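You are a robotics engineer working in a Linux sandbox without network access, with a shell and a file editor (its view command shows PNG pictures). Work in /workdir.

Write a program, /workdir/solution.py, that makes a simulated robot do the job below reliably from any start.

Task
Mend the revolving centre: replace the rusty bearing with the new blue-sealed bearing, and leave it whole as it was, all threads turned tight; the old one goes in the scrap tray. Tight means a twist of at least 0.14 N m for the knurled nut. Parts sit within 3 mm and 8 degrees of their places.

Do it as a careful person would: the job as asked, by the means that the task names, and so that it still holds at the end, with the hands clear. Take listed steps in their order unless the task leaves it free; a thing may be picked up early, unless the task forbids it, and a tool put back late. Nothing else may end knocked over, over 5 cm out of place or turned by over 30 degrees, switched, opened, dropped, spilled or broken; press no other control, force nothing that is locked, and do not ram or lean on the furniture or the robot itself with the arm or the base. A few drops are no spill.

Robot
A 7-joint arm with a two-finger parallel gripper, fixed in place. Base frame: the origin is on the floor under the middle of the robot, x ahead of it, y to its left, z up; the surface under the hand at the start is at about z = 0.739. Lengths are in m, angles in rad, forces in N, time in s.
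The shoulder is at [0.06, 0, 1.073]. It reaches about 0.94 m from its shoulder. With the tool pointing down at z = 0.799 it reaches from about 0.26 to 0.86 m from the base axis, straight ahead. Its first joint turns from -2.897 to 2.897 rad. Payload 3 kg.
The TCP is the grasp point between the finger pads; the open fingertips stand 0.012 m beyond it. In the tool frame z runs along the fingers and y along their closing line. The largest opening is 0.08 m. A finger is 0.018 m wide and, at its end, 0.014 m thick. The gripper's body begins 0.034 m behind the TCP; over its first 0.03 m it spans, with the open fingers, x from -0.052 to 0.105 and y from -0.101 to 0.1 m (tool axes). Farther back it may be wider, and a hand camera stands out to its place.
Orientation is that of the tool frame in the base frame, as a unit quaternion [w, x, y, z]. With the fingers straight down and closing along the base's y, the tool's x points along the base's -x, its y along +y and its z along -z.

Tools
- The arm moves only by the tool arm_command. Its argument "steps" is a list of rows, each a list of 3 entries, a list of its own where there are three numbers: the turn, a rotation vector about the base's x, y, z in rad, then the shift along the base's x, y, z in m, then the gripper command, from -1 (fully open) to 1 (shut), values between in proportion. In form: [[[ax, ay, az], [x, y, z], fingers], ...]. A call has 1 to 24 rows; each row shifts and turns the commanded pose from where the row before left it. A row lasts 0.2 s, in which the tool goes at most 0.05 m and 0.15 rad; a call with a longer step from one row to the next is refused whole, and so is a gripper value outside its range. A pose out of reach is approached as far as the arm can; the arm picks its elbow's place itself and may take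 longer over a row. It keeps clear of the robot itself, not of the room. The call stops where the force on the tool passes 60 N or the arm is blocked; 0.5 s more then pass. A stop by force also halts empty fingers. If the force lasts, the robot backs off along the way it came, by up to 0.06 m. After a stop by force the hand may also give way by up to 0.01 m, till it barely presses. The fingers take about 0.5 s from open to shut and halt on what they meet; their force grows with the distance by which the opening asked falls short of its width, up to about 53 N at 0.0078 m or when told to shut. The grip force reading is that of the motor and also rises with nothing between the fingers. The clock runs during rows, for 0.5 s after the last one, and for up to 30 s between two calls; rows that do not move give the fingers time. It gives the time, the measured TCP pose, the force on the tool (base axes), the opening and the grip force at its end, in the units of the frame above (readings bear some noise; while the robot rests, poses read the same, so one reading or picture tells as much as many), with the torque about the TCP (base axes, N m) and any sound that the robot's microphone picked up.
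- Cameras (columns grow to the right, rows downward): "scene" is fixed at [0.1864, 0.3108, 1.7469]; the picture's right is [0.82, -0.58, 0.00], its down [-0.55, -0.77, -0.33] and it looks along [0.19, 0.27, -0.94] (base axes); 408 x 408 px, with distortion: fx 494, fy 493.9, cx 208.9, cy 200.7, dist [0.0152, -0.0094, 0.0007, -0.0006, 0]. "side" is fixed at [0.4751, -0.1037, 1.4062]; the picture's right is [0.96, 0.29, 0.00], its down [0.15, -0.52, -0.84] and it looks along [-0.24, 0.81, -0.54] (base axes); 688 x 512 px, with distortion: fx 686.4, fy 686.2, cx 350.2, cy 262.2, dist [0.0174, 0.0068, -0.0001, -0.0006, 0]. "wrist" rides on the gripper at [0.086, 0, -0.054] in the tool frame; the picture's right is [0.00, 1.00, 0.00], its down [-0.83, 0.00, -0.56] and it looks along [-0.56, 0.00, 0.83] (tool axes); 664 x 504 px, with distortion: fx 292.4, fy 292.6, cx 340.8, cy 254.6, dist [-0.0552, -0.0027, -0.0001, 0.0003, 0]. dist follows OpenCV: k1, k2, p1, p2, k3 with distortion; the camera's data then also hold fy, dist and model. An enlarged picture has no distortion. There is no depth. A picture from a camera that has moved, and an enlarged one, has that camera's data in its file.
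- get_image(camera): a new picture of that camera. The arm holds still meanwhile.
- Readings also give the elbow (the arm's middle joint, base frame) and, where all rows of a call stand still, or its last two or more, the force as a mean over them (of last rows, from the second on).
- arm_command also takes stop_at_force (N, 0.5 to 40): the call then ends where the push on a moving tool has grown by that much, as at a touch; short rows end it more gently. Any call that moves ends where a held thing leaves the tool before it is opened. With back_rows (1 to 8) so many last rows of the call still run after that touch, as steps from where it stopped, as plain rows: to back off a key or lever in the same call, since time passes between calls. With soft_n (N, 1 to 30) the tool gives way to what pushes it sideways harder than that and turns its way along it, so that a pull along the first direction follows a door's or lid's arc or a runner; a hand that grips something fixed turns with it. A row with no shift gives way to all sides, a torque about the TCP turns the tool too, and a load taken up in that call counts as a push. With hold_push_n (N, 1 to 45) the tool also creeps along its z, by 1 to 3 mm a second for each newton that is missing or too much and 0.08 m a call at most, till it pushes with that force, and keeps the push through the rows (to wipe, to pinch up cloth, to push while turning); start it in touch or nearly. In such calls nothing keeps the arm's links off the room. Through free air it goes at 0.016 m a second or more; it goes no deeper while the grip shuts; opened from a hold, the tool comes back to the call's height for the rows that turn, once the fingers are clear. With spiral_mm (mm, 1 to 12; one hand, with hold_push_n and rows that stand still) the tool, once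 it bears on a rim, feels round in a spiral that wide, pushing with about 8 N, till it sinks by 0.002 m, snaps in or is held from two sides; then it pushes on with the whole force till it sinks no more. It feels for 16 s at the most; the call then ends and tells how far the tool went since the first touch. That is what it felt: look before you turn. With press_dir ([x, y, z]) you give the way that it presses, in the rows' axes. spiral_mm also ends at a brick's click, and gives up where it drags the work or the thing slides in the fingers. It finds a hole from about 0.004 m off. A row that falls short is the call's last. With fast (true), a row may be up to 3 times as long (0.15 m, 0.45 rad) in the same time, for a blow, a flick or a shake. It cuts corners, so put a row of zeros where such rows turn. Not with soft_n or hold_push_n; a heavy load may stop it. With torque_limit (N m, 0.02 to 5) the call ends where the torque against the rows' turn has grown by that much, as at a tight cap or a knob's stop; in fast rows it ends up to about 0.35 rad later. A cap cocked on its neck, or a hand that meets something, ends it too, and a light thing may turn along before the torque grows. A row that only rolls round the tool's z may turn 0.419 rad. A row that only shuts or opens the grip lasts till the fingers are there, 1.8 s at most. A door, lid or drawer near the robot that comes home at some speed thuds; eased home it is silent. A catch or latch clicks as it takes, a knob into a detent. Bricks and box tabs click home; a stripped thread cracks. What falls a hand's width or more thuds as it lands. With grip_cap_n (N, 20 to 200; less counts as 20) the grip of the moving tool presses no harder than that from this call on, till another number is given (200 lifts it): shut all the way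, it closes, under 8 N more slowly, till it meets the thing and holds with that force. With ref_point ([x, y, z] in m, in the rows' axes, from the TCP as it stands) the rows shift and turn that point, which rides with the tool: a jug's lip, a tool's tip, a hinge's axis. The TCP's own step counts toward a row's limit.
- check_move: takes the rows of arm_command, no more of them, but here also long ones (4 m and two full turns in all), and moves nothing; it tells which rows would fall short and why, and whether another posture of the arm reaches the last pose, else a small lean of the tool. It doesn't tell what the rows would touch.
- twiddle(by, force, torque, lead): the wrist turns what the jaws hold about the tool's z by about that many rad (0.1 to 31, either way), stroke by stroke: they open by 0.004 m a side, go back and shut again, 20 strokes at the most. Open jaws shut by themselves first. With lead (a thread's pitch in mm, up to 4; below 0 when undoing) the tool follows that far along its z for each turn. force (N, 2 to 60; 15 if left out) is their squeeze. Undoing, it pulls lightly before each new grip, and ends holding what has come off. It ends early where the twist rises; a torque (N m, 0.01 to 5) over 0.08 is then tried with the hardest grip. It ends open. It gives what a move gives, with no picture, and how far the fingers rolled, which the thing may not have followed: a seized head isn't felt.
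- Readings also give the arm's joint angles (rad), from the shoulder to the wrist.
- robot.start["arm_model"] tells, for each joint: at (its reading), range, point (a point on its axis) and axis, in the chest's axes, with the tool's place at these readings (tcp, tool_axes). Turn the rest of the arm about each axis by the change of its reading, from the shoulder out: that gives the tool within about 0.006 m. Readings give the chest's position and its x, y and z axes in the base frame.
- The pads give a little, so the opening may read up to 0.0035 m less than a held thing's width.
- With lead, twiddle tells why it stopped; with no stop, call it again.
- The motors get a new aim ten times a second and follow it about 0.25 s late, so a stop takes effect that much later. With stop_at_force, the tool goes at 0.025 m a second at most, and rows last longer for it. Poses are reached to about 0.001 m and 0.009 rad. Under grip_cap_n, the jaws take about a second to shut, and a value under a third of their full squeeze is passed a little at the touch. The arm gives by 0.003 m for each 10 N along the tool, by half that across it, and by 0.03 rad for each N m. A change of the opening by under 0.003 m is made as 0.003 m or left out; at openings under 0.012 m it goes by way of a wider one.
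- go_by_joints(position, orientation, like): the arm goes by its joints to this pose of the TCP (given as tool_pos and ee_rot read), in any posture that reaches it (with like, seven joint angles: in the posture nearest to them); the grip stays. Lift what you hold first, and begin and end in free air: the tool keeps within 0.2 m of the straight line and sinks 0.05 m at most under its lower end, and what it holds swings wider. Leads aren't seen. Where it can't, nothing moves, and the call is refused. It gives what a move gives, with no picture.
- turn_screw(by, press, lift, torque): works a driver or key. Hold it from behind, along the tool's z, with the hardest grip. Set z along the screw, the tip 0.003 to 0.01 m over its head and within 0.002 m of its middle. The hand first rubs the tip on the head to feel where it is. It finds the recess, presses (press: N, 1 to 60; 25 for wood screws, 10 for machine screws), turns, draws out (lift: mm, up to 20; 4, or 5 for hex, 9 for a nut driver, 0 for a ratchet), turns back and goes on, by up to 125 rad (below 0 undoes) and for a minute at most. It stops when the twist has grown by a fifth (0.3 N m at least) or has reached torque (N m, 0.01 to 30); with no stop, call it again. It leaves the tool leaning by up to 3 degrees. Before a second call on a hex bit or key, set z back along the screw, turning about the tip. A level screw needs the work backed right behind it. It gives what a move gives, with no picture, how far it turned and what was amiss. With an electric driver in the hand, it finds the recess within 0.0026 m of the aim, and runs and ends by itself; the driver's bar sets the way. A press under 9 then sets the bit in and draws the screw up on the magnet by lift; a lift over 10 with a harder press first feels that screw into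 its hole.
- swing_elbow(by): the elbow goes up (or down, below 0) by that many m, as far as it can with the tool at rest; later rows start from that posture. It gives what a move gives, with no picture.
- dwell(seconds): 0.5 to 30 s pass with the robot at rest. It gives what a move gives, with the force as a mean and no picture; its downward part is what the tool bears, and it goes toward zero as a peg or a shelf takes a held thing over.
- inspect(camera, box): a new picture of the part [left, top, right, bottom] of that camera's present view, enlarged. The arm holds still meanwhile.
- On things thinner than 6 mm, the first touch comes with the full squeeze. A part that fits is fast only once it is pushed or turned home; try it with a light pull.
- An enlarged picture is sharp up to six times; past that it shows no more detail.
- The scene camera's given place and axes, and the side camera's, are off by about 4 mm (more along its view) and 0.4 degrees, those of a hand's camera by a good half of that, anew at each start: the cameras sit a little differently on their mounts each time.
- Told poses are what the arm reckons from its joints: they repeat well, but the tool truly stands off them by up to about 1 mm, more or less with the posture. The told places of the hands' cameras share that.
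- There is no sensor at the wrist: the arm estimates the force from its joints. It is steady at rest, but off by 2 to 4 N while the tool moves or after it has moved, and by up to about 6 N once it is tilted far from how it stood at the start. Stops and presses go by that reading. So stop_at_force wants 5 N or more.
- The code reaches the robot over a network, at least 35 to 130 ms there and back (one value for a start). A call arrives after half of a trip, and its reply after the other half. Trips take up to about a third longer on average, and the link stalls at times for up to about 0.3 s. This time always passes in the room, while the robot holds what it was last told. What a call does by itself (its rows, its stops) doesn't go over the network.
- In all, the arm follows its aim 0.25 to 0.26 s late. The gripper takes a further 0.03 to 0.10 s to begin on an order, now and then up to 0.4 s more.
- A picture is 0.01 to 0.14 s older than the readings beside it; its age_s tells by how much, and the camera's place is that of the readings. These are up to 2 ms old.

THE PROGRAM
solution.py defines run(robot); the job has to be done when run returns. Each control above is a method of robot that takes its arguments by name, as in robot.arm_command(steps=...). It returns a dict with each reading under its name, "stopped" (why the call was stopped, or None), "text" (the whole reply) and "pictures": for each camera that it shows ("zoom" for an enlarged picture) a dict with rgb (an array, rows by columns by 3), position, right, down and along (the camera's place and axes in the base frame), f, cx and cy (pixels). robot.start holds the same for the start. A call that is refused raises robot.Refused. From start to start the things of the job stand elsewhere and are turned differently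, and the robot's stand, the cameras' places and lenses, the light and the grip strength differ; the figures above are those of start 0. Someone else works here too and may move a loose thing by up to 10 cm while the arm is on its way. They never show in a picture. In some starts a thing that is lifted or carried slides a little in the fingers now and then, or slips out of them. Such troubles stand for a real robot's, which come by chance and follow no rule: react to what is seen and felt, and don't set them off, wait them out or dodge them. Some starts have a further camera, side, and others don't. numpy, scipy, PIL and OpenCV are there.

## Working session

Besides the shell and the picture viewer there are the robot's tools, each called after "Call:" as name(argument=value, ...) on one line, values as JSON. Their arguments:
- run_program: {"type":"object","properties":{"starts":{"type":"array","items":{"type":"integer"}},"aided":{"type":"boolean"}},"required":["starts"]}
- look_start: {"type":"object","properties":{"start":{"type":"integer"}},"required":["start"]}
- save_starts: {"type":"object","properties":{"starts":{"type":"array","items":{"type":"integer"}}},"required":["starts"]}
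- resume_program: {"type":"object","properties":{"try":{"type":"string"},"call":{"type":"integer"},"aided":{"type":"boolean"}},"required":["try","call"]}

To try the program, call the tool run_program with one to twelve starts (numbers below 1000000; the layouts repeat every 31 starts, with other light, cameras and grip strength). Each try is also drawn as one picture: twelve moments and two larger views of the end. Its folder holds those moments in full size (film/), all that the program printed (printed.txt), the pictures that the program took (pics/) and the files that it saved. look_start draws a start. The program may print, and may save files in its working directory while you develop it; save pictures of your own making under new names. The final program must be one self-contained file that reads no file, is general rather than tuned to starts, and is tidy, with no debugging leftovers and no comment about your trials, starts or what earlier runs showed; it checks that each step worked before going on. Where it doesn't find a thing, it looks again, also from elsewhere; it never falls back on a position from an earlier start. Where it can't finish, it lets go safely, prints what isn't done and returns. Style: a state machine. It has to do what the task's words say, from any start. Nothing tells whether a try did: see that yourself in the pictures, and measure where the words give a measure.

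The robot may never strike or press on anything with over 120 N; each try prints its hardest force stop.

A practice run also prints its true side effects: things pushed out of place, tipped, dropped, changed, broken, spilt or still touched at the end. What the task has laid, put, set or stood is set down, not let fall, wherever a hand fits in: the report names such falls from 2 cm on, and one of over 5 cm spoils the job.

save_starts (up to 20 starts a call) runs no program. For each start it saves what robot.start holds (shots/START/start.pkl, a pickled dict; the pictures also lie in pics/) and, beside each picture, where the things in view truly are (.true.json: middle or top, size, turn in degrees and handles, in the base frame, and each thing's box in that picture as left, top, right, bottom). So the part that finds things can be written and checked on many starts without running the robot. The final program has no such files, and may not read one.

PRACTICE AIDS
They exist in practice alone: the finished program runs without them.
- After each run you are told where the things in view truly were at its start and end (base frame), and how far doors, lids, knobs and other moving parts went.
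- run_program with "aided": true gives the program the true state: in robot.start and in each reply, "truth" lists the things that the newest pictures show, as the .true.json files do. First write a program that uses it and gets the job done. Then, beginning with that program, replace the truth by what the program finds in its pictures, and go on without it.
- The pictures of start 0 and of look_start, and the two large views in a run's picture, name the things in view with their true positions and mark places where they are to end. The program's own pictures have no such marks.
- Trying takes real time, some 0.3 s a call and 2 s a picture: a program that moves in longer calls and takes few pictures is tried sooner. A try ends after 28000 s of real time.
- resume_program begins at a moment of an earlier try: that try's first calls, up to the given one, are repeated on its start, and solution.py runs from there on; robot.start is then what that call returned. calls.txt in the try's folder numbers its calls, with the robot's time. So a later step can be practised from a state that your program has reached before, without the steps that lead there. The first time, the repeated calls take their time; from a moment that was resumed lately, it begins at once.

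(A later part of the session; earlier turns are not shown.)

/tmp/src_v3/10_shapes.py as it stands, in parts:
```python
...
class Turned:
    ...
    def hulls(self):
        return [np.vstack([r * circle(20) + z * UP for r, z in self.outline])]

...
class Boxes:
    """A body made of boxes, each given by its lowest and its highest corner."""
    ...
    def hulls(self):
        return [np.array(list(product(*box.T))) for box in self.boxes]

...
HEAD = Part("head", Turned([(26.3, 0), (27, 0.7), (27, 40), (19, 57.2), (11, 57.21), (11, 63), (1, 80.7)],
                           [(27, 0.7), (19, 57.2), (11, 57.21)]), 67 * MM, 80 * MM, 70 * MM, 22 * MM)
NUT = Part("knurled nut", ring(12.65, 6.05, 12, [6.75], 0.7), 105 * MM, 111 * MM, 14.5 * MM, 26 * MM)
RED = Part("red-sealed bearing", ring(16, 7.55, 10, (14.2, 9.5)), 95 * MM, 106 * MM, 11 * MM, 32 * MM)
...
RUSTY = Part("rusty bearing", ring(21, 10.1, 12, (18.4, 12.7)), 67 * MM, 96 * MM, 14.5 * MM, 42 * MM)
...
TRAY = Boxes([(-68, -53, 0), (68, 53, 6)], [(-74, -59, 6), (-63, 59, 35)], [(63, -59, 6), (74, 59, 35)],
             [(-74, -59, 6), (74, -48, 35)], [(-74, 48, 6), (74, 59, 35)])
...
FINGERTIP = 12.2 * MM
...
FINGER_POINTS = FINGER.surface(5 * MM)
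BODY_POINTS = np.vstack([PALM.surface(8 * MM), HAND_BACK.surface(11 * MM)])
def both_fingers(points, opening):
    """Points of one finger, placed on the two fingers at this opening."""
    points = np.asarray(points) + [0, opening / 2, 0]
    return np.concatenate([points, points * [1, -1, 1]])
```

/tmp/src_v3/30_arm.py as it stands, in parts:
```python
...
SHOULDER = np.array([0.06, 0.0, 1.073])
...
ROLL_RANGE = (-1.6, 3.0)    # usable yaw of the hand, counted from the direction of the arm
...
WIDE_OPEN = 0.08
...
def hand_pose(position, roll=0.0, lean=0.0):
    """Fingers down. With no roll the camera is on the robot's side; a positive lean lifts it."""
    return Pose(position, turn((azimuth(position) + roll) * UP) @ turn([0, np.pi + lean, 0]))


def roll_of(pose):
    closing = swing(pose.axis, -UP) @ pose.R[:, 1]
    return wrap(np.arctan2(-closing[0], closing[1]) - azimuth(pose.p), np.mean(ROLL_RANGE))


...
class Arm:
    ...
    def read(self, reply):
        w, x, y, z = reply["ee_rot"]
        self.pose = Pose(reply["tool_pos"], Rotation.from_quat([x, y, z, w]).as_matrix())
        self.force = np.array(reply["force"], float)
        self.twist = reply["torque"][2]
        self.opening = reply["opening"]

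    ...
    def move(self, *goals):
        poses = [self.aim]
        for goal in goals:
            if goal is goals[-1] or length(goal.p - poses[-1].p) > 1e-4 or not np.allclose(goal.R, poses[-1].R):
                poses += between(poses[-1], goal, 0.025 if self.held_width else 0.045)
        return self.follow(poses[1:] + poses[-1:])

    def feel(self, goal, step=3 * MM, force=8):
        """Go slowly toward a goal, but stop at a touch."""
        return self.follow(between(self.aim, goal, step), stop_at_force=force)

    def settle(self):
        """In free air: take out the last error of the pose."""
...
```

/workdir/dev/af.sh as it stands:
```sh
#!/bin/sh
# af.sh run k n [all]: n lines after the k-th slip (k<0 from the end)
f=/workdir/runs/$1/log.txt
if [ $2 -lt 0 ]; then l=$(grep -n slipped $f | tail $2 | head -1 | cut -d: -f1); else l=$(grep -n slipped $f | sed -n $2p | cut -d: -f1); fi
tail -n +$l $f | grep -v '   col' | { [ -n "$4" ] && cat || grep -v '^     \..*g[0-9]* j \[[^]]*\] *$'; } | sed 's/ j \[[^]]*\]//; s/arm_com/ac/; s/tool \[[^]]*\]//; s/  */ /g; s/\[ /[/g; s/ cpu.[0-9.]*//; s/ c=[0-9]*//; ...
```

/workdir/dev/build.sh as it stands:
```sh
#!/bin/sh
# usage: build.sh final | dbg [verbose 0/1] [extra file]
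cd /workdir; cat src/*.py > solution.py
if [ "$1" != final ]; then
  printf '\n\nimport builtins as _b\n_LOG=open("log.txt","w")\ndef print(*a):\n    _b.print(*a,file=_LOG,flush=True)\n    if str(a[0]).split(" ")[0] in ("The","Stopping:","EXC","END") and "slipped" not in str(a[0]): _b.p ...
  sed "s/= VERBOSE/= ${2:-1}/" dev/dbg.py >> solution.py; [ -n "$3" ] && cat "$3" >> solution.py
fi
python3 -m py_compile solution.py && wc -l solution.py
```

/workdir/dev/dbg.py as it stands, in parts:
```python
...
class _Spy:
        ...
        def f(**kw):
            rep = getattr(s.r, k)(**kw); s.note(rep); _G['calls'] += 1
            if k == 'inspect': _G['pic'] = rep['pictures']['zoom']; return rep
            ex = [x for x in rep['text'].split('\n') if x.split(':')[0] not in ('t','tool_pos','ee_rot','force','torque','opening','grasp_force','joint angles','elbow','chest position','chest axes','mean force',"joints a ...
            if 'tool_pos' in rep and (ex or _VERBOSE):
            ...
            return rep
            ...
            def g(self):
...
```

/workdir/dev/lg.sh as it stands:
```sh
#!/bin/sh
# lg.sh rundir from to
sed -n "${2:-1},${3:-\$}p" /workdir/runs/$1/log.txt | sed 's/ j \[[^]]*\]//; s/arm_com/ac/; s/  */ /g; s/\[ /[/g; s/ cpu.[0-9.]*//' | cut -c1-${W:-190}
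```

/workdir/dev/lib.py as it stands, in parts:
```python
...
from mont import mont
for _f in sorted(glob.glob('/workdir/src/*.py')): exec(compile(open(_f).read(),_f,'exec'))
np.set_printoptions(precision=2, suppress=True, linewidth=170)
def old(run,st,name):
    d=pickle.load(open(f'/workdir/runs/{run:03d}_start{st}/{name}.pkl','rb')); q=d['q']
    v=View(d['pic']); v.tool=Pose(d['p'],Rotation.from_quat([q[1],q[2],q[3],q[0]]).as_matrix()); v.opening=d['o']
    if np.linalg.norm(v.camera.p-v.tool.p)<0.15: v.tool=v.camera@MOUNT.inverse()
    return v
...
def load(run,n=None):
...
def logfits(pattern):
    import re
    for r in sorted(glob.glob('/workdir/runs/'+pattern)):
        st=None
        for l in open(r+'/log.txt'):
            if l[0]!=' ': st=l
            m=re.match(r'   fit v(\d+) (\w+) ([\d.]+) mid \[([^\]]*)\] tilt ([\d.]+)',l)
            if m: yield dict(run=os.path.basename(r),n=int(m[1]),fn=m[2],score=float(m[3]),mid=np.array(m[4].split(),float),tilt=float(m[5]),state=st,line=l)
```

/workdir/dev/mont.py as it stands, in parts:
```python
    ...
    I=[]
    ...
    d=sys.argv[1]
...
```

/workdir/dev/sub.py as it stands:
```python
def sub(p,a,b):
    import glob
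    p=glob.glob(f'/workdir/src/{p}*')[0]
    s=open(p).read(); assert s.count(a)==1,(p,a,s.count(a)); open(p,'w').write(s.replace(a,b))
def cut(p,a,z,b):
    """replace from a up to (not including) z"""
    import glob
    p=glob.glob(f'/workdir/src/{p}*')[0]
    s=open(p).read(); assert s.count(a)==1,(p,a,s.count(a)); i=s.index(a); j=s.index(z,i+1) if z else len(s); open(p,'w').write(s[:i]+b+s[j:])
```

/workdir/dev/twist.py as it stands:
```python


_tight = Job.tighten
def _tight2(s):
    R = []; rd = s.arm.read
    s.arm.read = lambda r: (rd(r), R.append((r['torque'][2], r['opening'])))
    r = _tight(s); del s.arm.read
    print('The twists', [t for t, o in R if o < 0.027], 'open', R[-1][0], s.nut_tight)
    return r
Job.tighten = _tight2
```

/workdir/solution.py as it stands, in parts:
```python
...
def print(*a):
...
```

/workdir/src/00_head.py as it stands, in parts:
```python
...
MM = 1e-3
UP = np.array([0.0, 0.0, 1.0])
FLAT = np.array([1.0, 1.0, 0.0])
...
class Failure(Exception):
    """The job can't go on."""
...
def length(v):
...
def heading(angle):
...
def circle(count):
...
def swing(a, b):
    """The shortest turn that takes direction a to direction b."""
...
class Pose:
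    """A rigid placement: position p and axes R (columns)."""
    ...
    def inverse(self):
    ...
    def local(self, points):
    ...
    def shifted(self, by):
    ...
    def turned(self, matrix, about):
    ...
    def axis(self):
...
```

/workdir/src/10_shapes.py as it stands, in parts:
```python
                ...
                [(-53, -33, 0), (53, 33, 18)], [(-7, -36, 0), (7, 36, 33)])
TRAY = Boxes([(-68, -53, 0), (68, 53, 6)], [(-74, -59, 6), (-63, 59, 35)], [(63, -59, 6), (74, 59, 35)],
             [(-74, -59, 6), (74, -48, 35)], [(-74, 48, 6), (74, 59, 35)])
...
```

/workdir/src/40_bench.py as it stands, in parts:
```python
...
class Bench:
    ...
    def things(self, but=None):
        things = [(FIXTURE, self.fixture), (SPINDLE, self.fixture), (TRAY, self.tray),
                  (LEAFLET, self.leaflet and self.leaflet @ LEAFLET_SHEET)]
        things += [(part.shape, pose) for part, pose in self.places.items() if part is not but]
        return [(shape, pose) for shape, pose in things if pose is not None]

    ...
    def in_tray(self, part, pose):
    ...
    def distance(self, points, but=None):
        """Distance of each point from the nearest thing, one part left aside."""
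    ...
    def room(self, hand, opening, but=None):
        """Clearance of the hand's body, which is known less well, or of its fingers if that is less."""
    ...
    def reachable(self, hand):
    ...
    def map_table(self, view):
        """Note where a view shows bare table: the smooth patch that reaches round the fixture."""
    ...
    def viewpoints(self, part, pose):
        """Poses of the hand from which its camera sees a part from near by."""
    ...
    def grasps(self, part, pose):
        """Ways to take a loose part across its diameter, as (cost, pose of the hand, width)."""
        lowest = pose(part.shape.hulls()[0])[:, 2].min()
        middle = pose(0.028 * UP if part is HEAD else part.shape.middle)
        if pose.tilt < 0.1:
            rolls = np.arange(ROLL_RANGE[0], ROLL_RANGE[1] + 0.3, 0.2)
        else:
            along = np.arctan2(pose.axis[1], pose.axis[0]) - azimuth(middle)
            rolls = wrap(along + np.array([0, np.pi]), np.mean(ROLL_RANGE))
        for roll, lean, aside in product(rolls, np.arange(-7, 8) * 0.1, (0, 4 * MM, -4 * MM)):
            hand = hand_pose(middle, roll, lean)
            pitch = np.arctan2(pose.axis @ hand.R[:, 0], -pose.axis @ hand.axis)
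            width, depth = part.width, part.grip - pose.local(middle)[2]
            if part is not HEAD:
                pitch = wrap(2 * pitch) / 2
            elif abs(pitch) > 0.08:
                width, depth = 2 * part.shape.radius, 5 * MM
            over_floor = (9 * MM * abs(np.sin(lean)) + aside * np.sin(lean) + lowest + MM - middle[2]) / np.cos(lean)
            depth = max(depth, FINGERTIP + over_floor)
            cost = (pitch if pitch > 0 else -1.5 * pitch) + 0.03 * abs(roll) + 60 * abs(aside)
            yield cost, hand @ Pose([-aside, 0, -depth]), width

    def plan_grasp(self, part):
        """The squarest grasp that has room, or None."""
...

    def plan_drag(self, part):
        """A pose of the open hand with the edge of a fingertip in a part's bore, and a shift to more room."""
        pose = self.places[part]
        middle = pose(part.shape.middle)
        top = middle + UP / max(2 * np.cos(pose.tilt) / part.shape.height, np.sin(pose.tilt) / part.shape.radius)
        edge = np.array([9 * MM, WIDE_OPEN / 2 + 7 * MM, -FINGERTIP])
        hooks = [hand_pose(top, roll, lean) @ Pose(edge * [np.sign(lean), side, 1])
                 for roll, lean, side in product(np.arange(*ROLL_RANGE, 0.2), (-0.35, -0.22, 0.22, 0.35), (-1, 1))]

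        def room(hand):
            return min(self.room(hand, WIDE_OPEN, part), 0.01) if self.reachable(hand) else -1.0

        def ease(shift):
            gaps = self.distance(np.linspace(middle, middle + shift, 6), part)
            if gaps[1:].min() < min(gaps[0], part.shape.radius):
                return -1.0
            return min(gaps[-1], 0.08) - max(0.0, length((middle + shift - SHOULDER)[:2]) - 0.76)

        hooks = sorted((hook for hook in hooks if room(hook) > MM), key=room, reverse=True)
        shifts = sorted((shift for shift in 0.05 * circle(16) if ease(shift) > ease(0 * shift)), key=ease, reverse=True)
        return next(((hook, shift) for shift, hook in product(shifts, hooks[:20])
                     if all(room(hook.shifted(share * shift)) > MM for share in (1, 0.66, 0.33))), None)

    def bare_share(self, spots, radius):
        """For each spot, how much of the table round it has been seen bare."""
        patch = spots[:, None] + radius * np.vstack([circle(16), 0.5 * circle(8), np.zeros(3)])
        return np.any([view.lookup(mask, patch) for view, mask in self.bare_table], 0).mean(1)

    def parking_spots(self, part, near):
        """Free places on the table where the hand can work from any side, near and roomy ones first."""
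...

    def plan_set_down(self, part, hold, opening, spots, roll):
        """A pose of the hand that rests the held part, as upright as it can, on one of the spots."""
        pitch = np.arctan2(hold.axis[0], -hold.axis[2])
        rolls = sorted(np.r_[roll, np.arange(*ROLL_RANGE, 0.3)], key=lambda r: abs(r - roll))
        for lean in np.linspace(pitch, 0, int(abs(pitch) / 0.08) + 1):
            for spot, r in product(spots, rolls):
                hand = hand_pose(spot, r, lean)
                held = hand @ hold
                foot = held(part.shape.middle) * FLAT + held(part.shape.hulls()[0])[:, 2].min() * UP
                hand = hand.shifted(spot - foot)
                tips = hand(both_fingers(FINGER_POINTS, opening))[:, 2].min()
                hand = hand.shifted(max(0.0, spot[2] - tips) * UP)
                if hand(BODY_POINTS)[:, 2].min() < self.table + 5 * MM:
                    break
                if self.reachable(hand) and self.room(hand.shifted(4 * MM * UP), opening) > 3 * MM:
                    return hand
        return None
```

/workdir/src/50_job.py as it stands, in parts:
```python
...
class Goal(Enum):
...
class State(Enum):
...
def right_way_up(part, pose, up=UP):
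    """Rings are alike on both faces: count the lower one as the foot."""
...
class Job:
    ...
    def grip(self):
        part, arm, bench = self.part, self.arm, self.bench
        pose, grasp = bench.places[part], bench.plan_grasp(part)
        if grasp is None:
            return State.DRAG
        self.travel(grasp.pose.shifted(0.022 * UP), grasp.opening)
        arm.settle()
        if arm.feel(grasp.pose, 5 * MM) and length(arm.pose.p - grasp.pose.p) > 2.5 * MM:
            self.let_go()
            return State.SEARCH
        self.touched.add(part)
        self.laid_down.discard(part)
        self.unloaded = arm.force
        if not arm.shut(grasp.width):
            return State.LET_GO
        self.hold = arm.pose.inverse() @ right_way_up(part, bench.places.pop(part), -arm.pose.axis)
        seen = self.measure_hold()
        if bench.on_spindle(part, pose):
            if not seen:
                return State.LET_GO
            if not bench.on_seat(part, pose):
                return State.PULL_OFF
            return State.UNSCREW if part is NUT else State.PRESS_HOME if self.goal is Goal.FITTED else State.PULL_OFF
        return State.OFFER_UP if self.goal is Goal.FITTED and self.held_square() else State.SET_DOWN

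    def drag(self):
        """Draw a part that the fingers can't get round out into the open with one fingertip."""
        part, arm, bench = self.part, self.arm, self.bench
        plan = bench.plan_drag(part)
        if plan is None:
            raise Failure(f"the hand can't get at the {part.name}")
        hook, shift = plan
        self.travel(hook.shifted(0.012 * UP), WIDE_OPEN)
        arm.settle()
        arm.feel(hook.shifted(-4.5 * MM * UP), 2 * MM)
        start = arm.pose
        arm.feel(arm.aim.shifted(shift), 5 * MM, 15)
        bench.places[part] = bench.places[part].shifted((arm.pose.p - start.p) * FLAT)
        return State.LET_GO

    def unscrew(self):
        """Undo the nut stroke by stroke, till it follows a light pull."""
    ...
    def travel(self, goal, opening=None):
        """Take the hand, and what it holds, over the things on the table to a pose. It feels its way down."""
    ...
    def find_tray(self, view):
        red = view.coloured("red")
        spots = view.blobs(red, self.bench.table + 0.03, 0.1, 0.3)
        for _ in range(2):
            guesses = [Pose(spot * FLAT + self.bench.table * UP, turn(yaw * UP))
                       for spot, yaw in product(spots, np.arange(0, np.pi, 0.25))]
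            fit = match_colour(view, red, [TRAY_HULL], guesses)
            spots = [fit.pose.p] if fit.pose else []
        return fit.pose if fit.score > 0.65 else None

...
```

```bash
cd /workdir; dev/seq.sh 032; for s in 37 60 43 45; do echo == $s; W=170 dev/lg.sh 032_start$s | grep -B2 -A4 ' slipped' | tail -7; done; dev/af.sh 032_start45 -1 30 | tail -22 | head -12; W=200 dev/lg.sh 032_start32 | grep -B8 -A6 '60 N\|force on the tool passed\|too large\|blocked' | head -40
```

```text
032_start32: -hea !! S G:hea down !! S G:hea down -knu !! S -red -spa !! -rus +blu G:spa offer !! +spa +red G:knu offer !! S +knu G:hea offer !! S G:hea down +hea OK
032_start37: G:hea pull !! -hea -knu !! -red !! S GIVE_UP:red 
032_start40: -hea !! S -knu !! -red -spa !! S G:spa down -rus S G:blu offer !! +blu G:spa offer !! G:red offer !! S +red G:knu offer !! +knu G:hea offer !! S G:hea down +hea OK
032_start43: -hea -knu !! S GIVE_UP:knu 
032_start45: G:hea pull !! -hea -knu !! S G:knu down -red !! G:spa pull !! -spa -rus !! S G:rus DRAG:rus GIVE_UP:rus 
032_start47: G:hea pull !! -hea -knu !! S G:knu down -red -spa !! S -rus !! S G:rus down +blu G:spa offer !! S +spa G:red offer !! +red G:knu offer !! S G:knu down +knu G:hea offer !! +hea OK
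032_start48: G:hea pull !! -hea -knu !! S -red -spa !! -rus !! S G:rus down G:blu DRAG:blu G:blu down !! +blu +spa G:red offer !! S +red G:knu down !! G:knu down +knu +hea OK
032_start53: -hea !! -knu !! S G:knu down -red !! S -spa !! S G:spa down -rus !! G:rus down G:blu offer !! S +blu +spa G:red offer !! +red G:knu offer !! S +knu +hea OK
032_start54: -hea !! -knu !! S -red !! S -spa !! G:rus pull !! G:rus -rus G:blu offer !! S +blu G:spa offer !! S +spa G:red offer !! S +red G:knu offer !! S +knu G:hea offer !! S +hea OK
032_start57: -hea !! -knu !! S -red !! S -spa !! S G:spa down G:rus pull !! -rus G:blu down !! S +blu G:spa offer !! S +spa G:red offer !! +red G:knu offer !! S +knu G:hea offer !! S +hea OK
032_start58: -hea !! S G:hea down -knu !! S G:knu down -red !! G:spa pull !! -spa -rus !! S G:rus down G:blu offer !! S +blu G:spa offer !! S +spa G:red offer !! +red G:knu offer !! S +knu G:hea offer !! S +hea OK
032_start60: -hea -knu -red !! S -spa !! S -rus !! G:rus down G:blu offer !! S G:blu DRAG:blu S +blu +spa G:red offer !! S GIVE_UP:red 
== 37
SET_DOWN t=168 c=116 red-sealed bearing PARKED true [-0.1 0.5 123.6] tilt 0 @168
 . 117 ac 5 t170.2 [70.9 -61.9 131.6] lag [0.3 -0.2 0.4] F [-1.2 0.7 -1.4] Tz 0.03 o38.8 g0 
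The red-sealed bearing slipped out of the fingers.
LET_GO t=170 c=117 red-sealed bearing PARKED true [188.9 -459.5 15.6] tilt 90 @170
 . 118 ac 1 t171.2 [71.3 -62.1 131.1] lag [-0.4 0.2 0.5] F [-1.5 -0.5 -2.1] Tz 0.02 o49.0 g0 heard: thud
 . 119 ac 2 t172.2 [71.4 -62. 156.6] lag [-0.5 0.1 0. ] F [-0.8 -1.2 -1.7] Tz 0.09 o49.0 g0 heard: thud
LOCATE t=172 c=119 red-sealed bearing PARKED true [338.9 -1380.5 -724.4] tilt 90 @172
== 60
OFFER_UP t=444 c=316 red-sealed bearing FITTED true [-118.6 -75.3 3.2] tilt 0 @444
 . 317 ac 13 t447.6 [1. -0. 133.3] lag [-0.5 0.2 -0.1] F [-0.8 1.4 -2.1] Tz 0.04 o38.9 g0 
The red-sealed bearing slipped out of the fingers.
LET_GO t=448 c=317 red-sealed bearing FITTED true [-540.6 -228.3 -245.8] tilt 131 @448
 . 318 ac 1 t448.6 [1. -0.1 133.3] lag [0. 0.1 0. ] F [-0.8 1.4 -1.9] Tz 0.04 o48.9 g0 heard: thud
 . 319 ac 2 t449.5 [0.8 -0. 157.6] lag [0.2 0. 0.7] F [0.2 1.5 0.1] Tz 0.20 o48.9 g0 
LOCATE t=450 c=319 red-sealed bearing FITTED true [-639.6 -247.3 -688.8] tilt 180 @450
== 43
SET_DOWN t=125 c=81 knurled nut PARKED true [2. 0.2 127.1] tilt 1 @125
 . 82 ac 4 t126.4 [-17.2 -88.7 119.1] lag [-0.4 0.4 0.3] F [2.4 1.3 -0.1] Tz -0.06 o32.5 g0 
The knurled nut slipped out of the fingers.
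LET_GO t=126 c=82 knurled nut PARKED true [-91. -476.8 2.1] tilt 90 @126
 . 83 ac 1 t127.2 [-17.2 -88.6 119. ] lag [0. -0.1 0.1] F [2.6 2.7 -0.1] Tz -0.10 o42.5 g0 heard: thud
 . 84 ac 2 t128.2 [-17.4 -88.2 144.1] lag [0.2 -0.5 0. ] F [0.5 2. -0.7] Tz -0.11 o42.5 g0 
LOCATE t=128 c=84 knurled nut PARKED true [-120. -654.8 -676.9] tilt 90 @128
== 45
SET_DOWN t=253 c=184 rusty bearing SCRAPPED true [-2.9 1.3 125.8] tilt 0 @253
 . 185 ac 13 t256.2 [191. -236.4 124.9] lag [-0.4 0.1 -0.9] F [-0.8 0. -1.2] Tz -0.07 o49.0 g0 
The rusty bearing slipped out of the fingers.
LET_GO t=256 c=185 rusty bearing SCRAPPED true [155.1 -227.7 10.8] tilt 180 @256
 . 186 ac 1 t257.1 [190.8 -236.6 125.3] lag [0.2 0.2 -0.4] F [-0.7 -0.1 -1. ] Tz -0.07 o58.9 g0 
 . 187 ac 2 t258.1 [190.9 -236.4 150.2] lag [0.1 0. -0.3] F [0.9 -1.2 -0.7] Tz -0.12 o58.9 g0 
LOCATE t=258 c=187 rusty bearing SCRAPPED true [155.1 -227.7 10.8] tilt 180 @258
 fit v40 fits_lying 0.79 mid [49.9 -142.6 4.7] tilt 0.5 true [155.1 -227.7 10.8] tilt 180
 fit v41 fits_lying 0.84 mid [-238.3 1.3 7.4] tilt 0.4 true [155.1 -227.7 10.8] tilt 180
 fit v42 fits_along_spindle 0.28 mid [-6.8 -7.7 74.7] tilt 12.3 true [155.1 -227.7 10.8] tilt 180
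 fit v43 fits_lying 0.29 mid [-44.6 -200. 9.3] tilt 27.0 true [155.1 -227.7 10.8] tilt 180
 fit v44 fits_lying 0.07 mid [218.5 -232.1 22.3] tilt 52.1 true [155.1 -227.7 10.8] tilt 180
 fit v45 fits_lying 0.05 mid [163.1 -291.2 19.6] tilt 57.1 true [155.1 -227.7 10.8] tilt 180
 fit v46 fits_lying 0.03 mid [220.3 -216.9 8. ] tilt 52.2 true [155.1 -227.7 10.8] tilt 180
 fit v47 fits_lying 0.74 mid [157.6 -229.5 12.3] tilt 0.2 true [155.1 -227.7 10.8] tilt 180
LOCATE t=264 rusty bearing SCRAPPED true [155.1 -227.7 10.8] tilt 180
 fit v48 fits_near_by 0.73 mid [157.8 -230. 12.2] tilt 0.6 true [155.1 -227.7 10.8] tilt 180
GRIP t=285 rusty bearing SCRAPPED true [155.1 -227.7 10.8] tilt 180
DRAG t=285 rusty bearing SCRAPPED true [155.1 -227.7 10.8] tilt 180
 . 68 ac 1 t97.7 [-139.5 -6.3 31.1] lag [-0. -0.5 -0. ] F [-1. 0.2 -0.8] Tz 0.18 o53.9 g33 
 fit v23 measure_hold 0.53 mid [-130.4 -4.4 26.9] tilt 89.3 tool [23.4 -0. 20.9] true [-131.1 -4.8 26.4] tilt 90 @98
SET_DOWN t=98 c=69 head PARKED true [-131.1 -4.8 26.4] tilt 90 @98
 . 70 ac 22 t103.3 [-156.5 14.1 50.9] lag [-0.9 -0.8 0.4] F [0.9 -1.3 -8.6] Tz 0.23 o53.9 g33 
 fit v24 measure_hold 0.73 mid [-159. 21.1 58.6] tilt 18.7 tool [23.2 -0. 21. ] true [-160.1 21.2 58.4] tilt 18 @103
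 . 72 ac 5 t105.3 [-156.9 13.9 38.6] lag [-0.5 -0.6 -0.9] F [-0.8 0.1 -5.2] Tz 0.21 o53.9 g33 
LET_GO t=105 c=72 head PARKED true [-160.1 21.2 45.4] tilt 18 @105
 . 73 ac 2 t106.3 [-155.4 14.8 38.5] lag [-1.5 -0.9 0.1] F [-0.9 -1.6 -5.7] Tz 0.15 o53.9 g33 
 . 74 ac 1 t107.2 [-154.8 15.9 40.1] lag [-2.1 -2. -1.5] F [-1.2 -0.1 -0.3] Tz 0.04 o63.8 g0 stops so far: 1, the hardest at 60 N | stopped in row 1: the force on the tool passed its limit at 60 N (th
 . 75 ac 2 t108.2 [-154.6 15.7 65. ] lag [-0.2 0.2 0.1] F [-2. 0.3 0.9] Tz -0.03 o63.8 g0 stops so far: 1, the hardest at 60 N
LOCATE t=108 c=75 head PARKED true [-155.1 9.2 39.4] tilt 0 @108
 . 76 ac 13 t111.5 [-158.5 20.7 118.8] lag [0.6 1. 0.7] F [-0.1 -0.6 0.8] Tz -0.01 o79.9 g0 stops so far: 1, the hardest at 60 N
 fit v25 fits_near_by 0.77 mid [-153.9 9.1 40. ] tilt 0.3 tool [9.1 -8.6 119.1] true [-155.1 9.2 39.4] tilt 0 @112
LOCATE t=112 c=77 knurled nut PARKED true [-0.1 1.2 111.4] tilt 0 @77
 . 78 ac 6 t113.8 [-0.4 -0.8 140. ] lag [0.4 0.8 0.8] F [0.6 -1.5 2.8] Tz 0.04 o79.9 g0 stops so far: 1, the hardest at 60 N
 fit v26 match_on_spindle 0.64 mid [0.1 0.6 112.4] tilt 0.0 tool [-1.5 0.7 33.8] true [-0.1 1.2 111.4] tilt 0 @114
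 fit v26 match_on_spindle 0.63 mid [-0.1 0.2 112.9] tilt 0.0 tool [-1.1 0.6 33.4] true [-0.1 1.2 111.4] tilt 0 @114
GRIP t=114 c=79 knurled nut PARKED true [-0.1 1.2 111.4] tilt 0 @114
 . 80 ac 3 t115.6 [-0.4 -1. 142.1] lag [0.3 1.2 1.3] F [0.6 -1.9 1.8] Tz -0.01 o39.9 g0 stops so far: 1, the hardest at 60 N
 . 81 ac 1 t116.5 [-0.5 1.1 143.3] lag [0.6 -0.1 1. ] F [0.2 -2. 0.9] Tz 0.01 o39.9 g0 stops so far: 1, the hardest at 60 N
 . 82 ac 1 t117.2 [-0.1 -0.5 143.2] lag [0.3 0. 0.3] F [0. -1.3 1.2] Tz 0.03 o39.9 g0 stops so far: 1, the hardest at 60 N
 . 83 ac 1 t118.0 [0.3 0.3 143.2] lag [-0.4 0.3 0.3] F [-0.4 -0.6 1.3] Tz 0.09 o39.9 g0 stops so far: 1, the hardest at 60 N
 . 84 ac 5 t119.6 [-0.6 0.2 121.5] lag [0.5 -0. -0.1] F [0.6 -0.6 3.4] Tz 0.13 o39.9 g0 stops so far: 1, the hardest at 60 N
 . 85 ac 1 t120.6 [-0.3 0.1 121.7] lag [0.2 0.1 -0.3] F [0.6 -1.1 3.4] Tz 0.14 o25.1 g33 stops so far: 1, the hardest at 60 N
 fit v27 measure_hold 0.79 mid [0.1 0.3 112.9] tilt 0.9 tool [-0.3 0.1 14.9] true [-0.1 1.2 111.4] tilt 0 @121
UNSCREW t=121 c=86 knurled nut PARKED true [-0.1 1.2 111.4] tilt 0 @121
 . 87 ac 8 t123.3 [0.8 0.6 122. ] lag [-0.9 -0.4 -0.6] F [1.7 0.4 1.3] Tz 0.03 o25.1 g33 stops so far: 1, the hardest at 60 N
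 . 88 ac 2 t124.6 [-0.2 -0.1 121.9] lag [0.1 0.3 -0. ] F [-0.8 -0.3 1.6] Tz -0.06 o38.1 g0 stops so far: 1, the hardest at 60 N
 . 89 ac 12 t127.6 [-0. 0.4 122. ] lag [-0.1 -0.2 -0.1] F [-0.4 0.2 1.5] Tz 0.16 o38.1 g0 stops so far: 1, the hardest at 60 N
 . 90 ac 1 t128.6 [0.2 0.4 122.2] lag [-0.3 -0.2 -0.3] F [-0.2 -0.1 2. ] Tz 0.08 o24.9 g33 stops so far: 1, the hardest at 60 N
 . 91 ac 12 t131.7 [0.1 0.2 122.9] lag [-0.2 -0. -1. ] F [0.3 0.7 3.3] Tz -0.01 o24.9 g32 stops so far: 1, the hardest at 60 N
 . 92 ac 2 t132.9 [0.1 0.1 122.8] lag [-0.2 0.1 -0.2] F [-0.5 -0.3 0.4] Tz -0.04 o37.9 g0 stops so far: 1, the hardest at 60 N
 . 93 ac 12 t135.8 [0.4 0.2 122.5] lag [-0.5 -0. 0.1] F [-0.5 -0.1 1.5] Tz 0.08 o37.9 g0 stops so far: 1, the hardest at 60 N
 . 94 ac 1 t136.8 [0.2 0.3 122.4] lag [-0.3 -0.1 0.2] F [-0.5 -0.1 1.6] Tz 0.07 o24.8 g33 stops so far: 1, the hardest at 60 N
 . 95 ac 12 t139.9 [-0. 0.1 123.1] lag [-0.1 0.1 -0.5] F [-1.9 0.4 1.8] Tz -0.03 o24.8 g33 stops so far: 1, the hardest at 60 N
 . 96 ac 2 t141.2 [-0. 0.1 123.1] lag [-0.1 0.1 0.2] F [-1.8 0.3 1.8] Tz -0.03 o37.8 g0 stops so far: 1, the hardest at 60 N
 . 97 ac 12 t144.2 [0.3 0.2 124. ] lag [-0.4 -0. -0.7] F [0.6 -0.1 1. ] Tz 0.21 o37.8 g0 stops so far: 1, the hardest at 60 N
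 . 98 ac 1 t145.2 [-0.1 0.5 123.7] lag [-0. -0.3 -0.4] F [1.1 1.4 0.9] Tz 0.16 o24.6 g33 stops so far: 1, the hardest at 60 N
 . 99 ac 12 t148.2 [0.2 0.5 124.4] lag [-0.3 -0.3 -1.1] F [-0.3 -1.7 2.8] Tz 0.03 o24.6 g33 stops so far: 1, the hardest at 60 N
 . 100 ac 2 t149.2 [0.2 0.5 124.4] lag [-0.3 -0.3 2.4] F [1.1 1.5 -5.5] Tz 0.04 o24.6 g33 stops so far: 1, the hardest at 60 N
```

```bash
cd /workdir && cat > /tmp/t5.py <<'EOF'
import sys,re,random
src=open('/workdir/dev/lib.py').read()
G,D=sys.argv[1:3]
src=src.replace("open(_f).read()","open(_f).read().replace('0.028 * UP if part is HEAD','%s * UP if part is HEAD').replace('2 * part.shape.radius, 5 * MM','2 * part.shape.radius, %s * MM')"%(G,D))
exec(src)
rng=random.Random(1)
def bench(run,n):
    v=load(run,n); b=v.bench
    for m in sorted({int(m) for m in re.findall(r'col v(\d+) find_',open('/workdir/runs/'+run+'/log.txt').read())})[:3]: b.map_table(load(run,m))
    return b
for run,n in (('031_start23',227),('031_start12',80),('031_start29',11),('031_start6',49),('031_start8',51)):
    b=bench(run,n)
    for part in (HEAD,):
      old=b.places.pop(part,None); out=[]
      for k in range(10):
        sp=b.parking_spots(part,b.fixture.p); s=sp[rng.randrange(min(len(sp),150))]
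        t=np.radians(113 if part is HEAD and k%2 else 90); ax=np.cos(t)*UP+np.sin(t)*heading(np.array(rng.random()*6.28))
        p=Pose(s,swing(UP,ax))@Pose(-part.shape.middle); p=p.shifted((b.table-p(part.shape.hulls()[0])[:,2].min())*UP)
        b.places[part]=p; g=b.plan_grasp(part); del b.places[part]
        if not g: out.append('nograsp'); continue
        hold=g.pose.inverse()@right_way_up(part,p,-g.pose.axis)
        h=b.plan_set_down(part,hold,g.width+.012,b.parking_spots(part,g.pose.p)[:30:3],roll_of(g.pose))
        held=h@hold; hull=held(part.shape.hulls()[0]); up=held.turned(swing(held.axis,UP),hull[np.argmin(hull[:,2])])
        out.append('%d:%.0f>%.0f(%.0f)c%.0f'%(np.degrees(t)+.5,np.degrees(g.pose.tilt),np.degrees(np.arccos(held.axis[2])),np.degrees(h.tilt),1e3*part.shape.distance(up.local(h(BODY_POINTS))).min()))
      print(' '.join(out))
EOF
python3 /tmp/t5.py 0.028 5; echo; python3 /tmp/t5.py 0.035 6
```

```text
90:29>5(57)c7 113:29>19(66)c3 90:23>10(57)c5 113:29>19(66)c3 90:17>10(63)c6 113:23>24(66)c1 90:29>5(57)c7 113:29>19(66)c3 90:29>5(57)c7 113:23>24(66)c1
90:17>10(63)c6 113:29>19(66)c3 90:29>5(57)c7 113:29>19(66)c3 90:6>19(66)c3 113:6>42(65)c-9 90:40>15(35)c-2 113:29>19(66)c3 90:40>15(35)c-2 113:6>42(65)c-9
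90:29>5(57)c7 113:29>19(66)c3 90:29>5(57)c7 113:40>34(39)c-4 90:29>5(57)c7 113:29>19(66)c3 90:40>15(35)c-2 113:6>42(65)c-9 90:40>15(35)c-2 113:29>19(66)c3
90:34>19(37)c-2 113:29>19(66)c3 90:29>5(57)c7 113:11>37(65)c-6 90:29>5(57)c7 113:29>19(66)c3 90:29>5(57)c7 113:40>34(39)c-4 90:23>10(57)c5 113:23>24(66)c1
90:40>15(35)c-2 113:29>19(66)c3 90:29>5(57)c7 113:23>24(66)c1 90:40>15(35)c-2 113:40>34(39)c-4 90:40>15(35)c-2 113:17>29(67)c-2 90:40>15(35)c-2 113:29>19(66)c3

90:29>0(61)c13 113:29>14(70)c6 90:17>5(68)c11 113:29>14(70)c6 90:17>5(68)c11 113:23>19(71)c3 90:29>0(61)c13 113:29>14(70)c6 90:29>0(61)c13 113:23>19(71)c3
90:17>5(68)c11 113:29>14(70)c6 90:29>0(61)c13 113:29>14(70)c6 90:6>14(70)c6 113:6>33(75)c-7 90:40>10(40)c3 113:29>14(70)c6 90:40>10(40)c3 113:6>33(75)c-7
90:29>nan(61)c13 113:29>14(70)c6 90:29>0(61)c13 113:34>37(42)c-4 90:29>0(61)c13 113:29>14(70)c6 90:40>10(40)c3 113:6>33(75)c-7 90:40>10(40)c3 113:29>14(70)c6
90:40>10(40)c3 113:29>14(70)c6 90:29>0(61)c13 113:11>28(74)c-3 90:29>0(61)c13 113:29>14(70)c6 90:29>0(61)c13 113:40>29(44)c-1 90:17>5(68)c11 113:23>19(71)c3
90:40>10(40)c3 113:29>14(70)c6 90:29>nan(61)c13 113:23>19(71)c3 90:40>10(40)c3 113:40>29(44)c-1 90:11>9(69)c9 113:17>24(72)c-0 90:40>10(40)c3 113:29>14(70)c6/tmp/t5.py:24: RuntimeWarning: invalid value encountered in arccos
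  out.append('%d:%.0f>%.0f(%.0f)c%.0f'%(np.degrees(t)+.5,np.degrees(g.pose.tilt),np.degrees(np.arccos(held.axis[2])),np.degrees(h.tilt),1e3*part.shape.distance(up.local(h(BODY_POINTS))).min()))
```

```bash
cd /workdir && cat > /tmp/ed5.py <<'EOF'
import sys; sys.path.insert(0,'/workdir/dev')
from sub import sub,cut
sub('40','0.028 * UP if part is HEAD','0.035 * UP if part is HEAD')
sub('40','2 * part.shape.radius, 5 * MM','2 * part.shape.radius, 7 * MM')
sub('40','-1.5 * pitch','-1.7 * pitch')
cut('40','    def plan_set_down',None,'''    def plan_set_down(self, part, hold, opening, spots, roll):
        """A pose of the hand that rests the held part, as upright as it can, on one of the spots."""
        pitch = np.arctan2(hold.axis[0], -hold.axis[2])
        rolls = sorted(np.r_[roll, np.arange(*ROLL_RANGE, 0.3)], key=lambda r: abs(r - roll))
        for lean in np.linspace(pitch, 0, int(abs(pitch) / 0.08) + 1):
            for spot, r in product(spots, rolls):
                hand = hand_pose(spot, r, lean)
                held = hand @ hold
                rim = min(held(part.shape.hulls()[0]), key=lambda point: point[2])
                righted = held.turned(swing(held.axis, UP), rim)
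                if 0.72 < held.axis[2] < 0.99 and part.shape.distance(righted.local(hand(BODY_POINTS))).min() < 0:
                    break
                hand = hand.shifted(spot - held(part.shape.middle) * FLAT - rim * UP)
                tips = hand(both_fingers(FINGER_POINTS, opening))[:, 2].min()
                hand = hand.shifted(max(0.0, spot[2] - tips) * UP)
                if hand(BODY_POINTS)[:, 2].min() < self.table + 5 * MM:
                    break
                if self.reachable(hand) and self.room(hand.shifted(4 * MM * UP), opening) > 3 * MM:
                    return hand
        return None
''')
EOF
python3 /tmp/ed5.py; cat > /tmp/t6.py <<'EOF'
import sys,re,random
exec(open('/workdir/dev/lib.py').read())
rng=random.Random(1)
from collections import Counter
C=Counter()
for run in sorted(glob.glob('/workdir/runs/032*')):
    run=os.path.basename(run); b=load(run,14).bench
    for part in (NUT,RED,RUSTY):
      b.places.pop(part,None); b.places.pop(HEAD,None)
      for where in ('tray','near','near'):
        while True:
            if where=='tray': s=b.tray(np.array([rng.uniform(-.06,.06),rng.uniform(-.05,.05),.006]))
            else: s=b.fixture.p+np.array([rng.uniform(-.13,.13),rng.uniform(-.13,.13),0])
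            if b.distance(s+part.shape.radius*np.vstack([circle(16),0*UP])+.008*UP).min()>0: break
        res=''; t=time.time()
        for k in range(4):
            b.places[part]=Pose(s)
            if not list(b.viewpoints(part,Pose(s))): res+='V'; break
            if b.plan_grasp(part): res+='G'; break
            d=b.plan_drag(part)
            if not d: res+='X'; break
            res+='D'; s=s+d[1]
        del b.places[part]
        C[where,res]+=1
        if res[-1]!='G': print(run,part.name[:4],where,res,(b.tray if where=='tray' else b.fixture).local(s)*1e3,'reach %.2f'%length((s-SHOULDER)[:2]),'leaf %.0f'%(1e3*b.leaflet.local(s)[1]),'%.0fs'%(time.time()-t))
print(C)
EOF
time python3 /tmp/t6.py
```

```text
032_start32 knur tray X [-43.88  34.74   6.  ] reach 0.68 leaf -154 5s
032_start32 knur near X [ 45.03 -71.84   0.  ] reach 0.81 leaf -40 4s
032_start32 red- near X [-146.18    6.22    0.  ] reach 0.68 leaf -142 6s
032_start32 rust tray X [-34.01  -7.79   6.  ] reach 0.67 leaf -158 5s
032_start37 knur near X [-59.28 122.28   0.  ] reach 0.62 leaf -321 7s
032_start37 red- near X [ -11.78 -158.17    0.  ] reach 0.89 leaf -43 0s
032_start37 rust tray X [26.58 21.12  6.  ] reach 0.64 leaf -313 5s
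032_start37 rust near X [   4.05 -134.07    0.  ] reach 0.88 leaf -68 1s
032_start40 rust tray X [32.46  3.96  6.  ] reach 0.60 leaf -179 5s
032_start43 knur near X [  -6.22 -111.1     0.  ] reach 0.88 leaf -64 0s
032_start43 red- tray X [46.34 24.05  6.  ] reach 0.75 leaf -148 5s
032_start43 rust near X [ -25.56 -119.07    0.  ] reach 0.89 leaf -56 0s
032_start43 rust near X [  -9.62 -112.44    0.  ] reach 0.88 leaf -63 0s
032_start45 knur tray X [-29.36  34.17   6.  ] reach 0.64 leaf -195 6s
032_start45 red- tray X [ 30.67 -25.04   6.  ] reach 0.70 leaf -135 6s
032_start45 rust tray X [-40.84   2.74   6.  ] reach 0.67 leaf -164 5s
032_start47 rust tray X [-40.77  20.46   6.  ] reach 0.64 leaf -152 5s
032_start48 knur near X [ -44.86 -149.4     0.  ] reach 0.89 leaf -29 0s
032_start53 knur tray X [-47.47  16.6    6.  ] reach 0.66 leaf -103 6s
032_start53 rust tray X [-31.84  22.55   6.  ] reach 0.65 leaf -109 5s
032_start57 knur near X [ 91.85 -10.4    0.  ] reach 0.86 leaf -117 1s
032_start57 knur near X [146.69 -23.45   0.  ] reach 0.90 leaf -93 0s
032_start58 knur near X [ -8.12 -64.02   0.  ] reach 0.82 leaf -69 3s
032_start60 knur tray X [-21.99  34.71   6.  ] reach 0.70 leaf -74 6s
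032_start60 red- tray X [-25.1   29.22   6.  ] reach 0.71 leaf -68 6s
032_start60 rust tray X [ 38.59 -18.02   6.  ] reach 0.75 leaf -31 5s
Counter({('near', 'G'): 58, ('tray', 'G'): 20, ('tray', 'X'): 14, ('near', 'X'): 12, ('near', 'DG'): 2, ('tray', 'DG'): 2})
real	3m11.898s
user	3m11.935s
sys	0m0.068s
```

```bash
cd /workdir && cat > /tmp/ed6.py <<'EOF'
import sys; sys.path.insert(0,'/workdir/dev')
from sub import sub,cut
cut('10','TRAY = Boxes','TRAY_HULL','''TRAY_WALLS = Boxes([(-74, -59, 3), (-63, 59, 35)], [(63, -59, 3), (74, 59, 35)],
                   [(-74, -59, 3), (74, -48, 35)], [(-74, 48, 3), (74, 59, 35)])
''')
sub('40','(TRAY, self.tray)','(TRAY_WALLS, self.tray)')
cut('40','    def plan_drag','    def bare_share','''    def plan_drag(self, part, opening):
        """A pose of the hand with the edge of a fingertip in a part's bore, and a shift to more room."""
        pose = self.places[part]
        middle = pose(part.shape.middle)
        top = middle + UP / max(2 * np.cos(pose.tilt) / part.shape.height, np.sin(pose.tilt) / part.shape.radius)
        edge = np.array([9 * MM, opening / 2 + 7 * MM, -FINGERTIP])
        hooks = [hand_pose(top, roll, lean) @ Pose(edge * [np.sign(lean), side, 1])
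                 for roll, lean, side in product(np.arange(*ROLL_RANGE, 0.2), (-0.35, -0.22, 0.22, 0.35), (-1, 1))]

        def room(hand):
            return min(self.room(hand, opening, part), 0.01) if self.reachable(hand) else -1.0

        def ease(shift):
            gaps = self.distance(np.linspace(middle, middle + shift, 6), part)
            if gaps[1:].min() < min(gaps[0], part.shape.radius):
                return -1.0
            return min(gaps[-1], 0.08) - max(0.0, length((middle + shift - SHOULDER)[:2]) - 0.76)

        hooks = sorted((hook for hook in hooks if room(hook) > MM), key=room, reverse=True)
        shifts = [shift for shift in (*0.05 * circle(16), *0.025 * circle(16)) if ease(shift) > ease(0 * shift)]
        return next(((hook, shift) for shift, hook in product(sorted(shifts, key=ease, reverse=True), hooks[:20])
                     if all(room(hook.shifted(share * shift)) > MM for share in (1, 0.66, 0.33))), None)

''')
cut('50','''        plan = bench.plan_drag(part)''','''        arm.settle()
        arm.feel(hook''','''        for opening in (WIDE_OPEN, 0.024):
            plan = bench.plan_drag(part, opening)
            if plan:
                break
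        else:
            if self.goal is Goal.SCRAPPED and bench.in_tray(part, bench.places[part]):
                print(f"The {part.name} stays in the scrap tray as it fell.")
                self.laid_down.add(part)
                return State.LOCATE
            raise Failure(f"the hand can't get at the {part.name}")
        hook, shift = plan
        self.travel(hook.shifted(0.012 * UP), opening)
''')
sub('50','''        arm.feel(arm.aim.shifted(shift), 5 * MM, 15)
        bench.places[part] = bench.places[part].shifted((arm.pose.p - start.p) * FLAT)
        return State.LET_GO
''','''        arm.feel(arm.aim.shifted(shift), 5 * MM, 15)
        bench.places[part] = bench.places[part].shifted((arm.pose.p - start.p) * FLAT)
        arm.move(arm.pose.shifted(0.04 * UP))
        return State.LOCATE
''')
EOF
python3 /tmp/ed6.py; sed -i 's/d=b.plan_drag(part)/d=b.plan_drag(part,.08) or b.plan_drag(part,.024)/; s/for where in (.tray.,.near.,.near.)/for where in ("tray","near")/' /tmp/t6.py; time python3 /tmp/t6.py
```

```text
032_start32 knur near X [ 45.03 -71.84   0.  ] reach 0.81 leaf -40 4s
032_start37 rust near X [ -11.78 -158.17    0.  ] reach 0.89 leaf -43 0s
032_start43 knur near X [ 43.16 -58.17   0.  ] reach 0.86 leaf -115 1s
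032_start48 rust near X [129.94 -60.68   0.  ] reach 0.90 leaf -99 0s
032_start57 knur near X [ -57.18 -134.79    0.  ] reach 0.90 leaf -27 0s
032_start57 red- near X [ 16.41 -97.45   0.  ] reach 0.89 leaf -48 0s
Counter({('near', 'G'): 27, ('tray', 'G'): 20, ('tray', 'DG'): 16, ('near', 'X'): 6, ('near', 'DG'): 2, ('near', 'DDG'): 1})
real	2m47.870s
user	2m47.592s
sys	0m0.092s
```

```bash
cd /workdir && cp -r src /tmp/src_v4; dev/build.sh dbg 1 dev/twist.py; rm -rf runs/02[0-8]_*
```

```text
1555 solution.py
```

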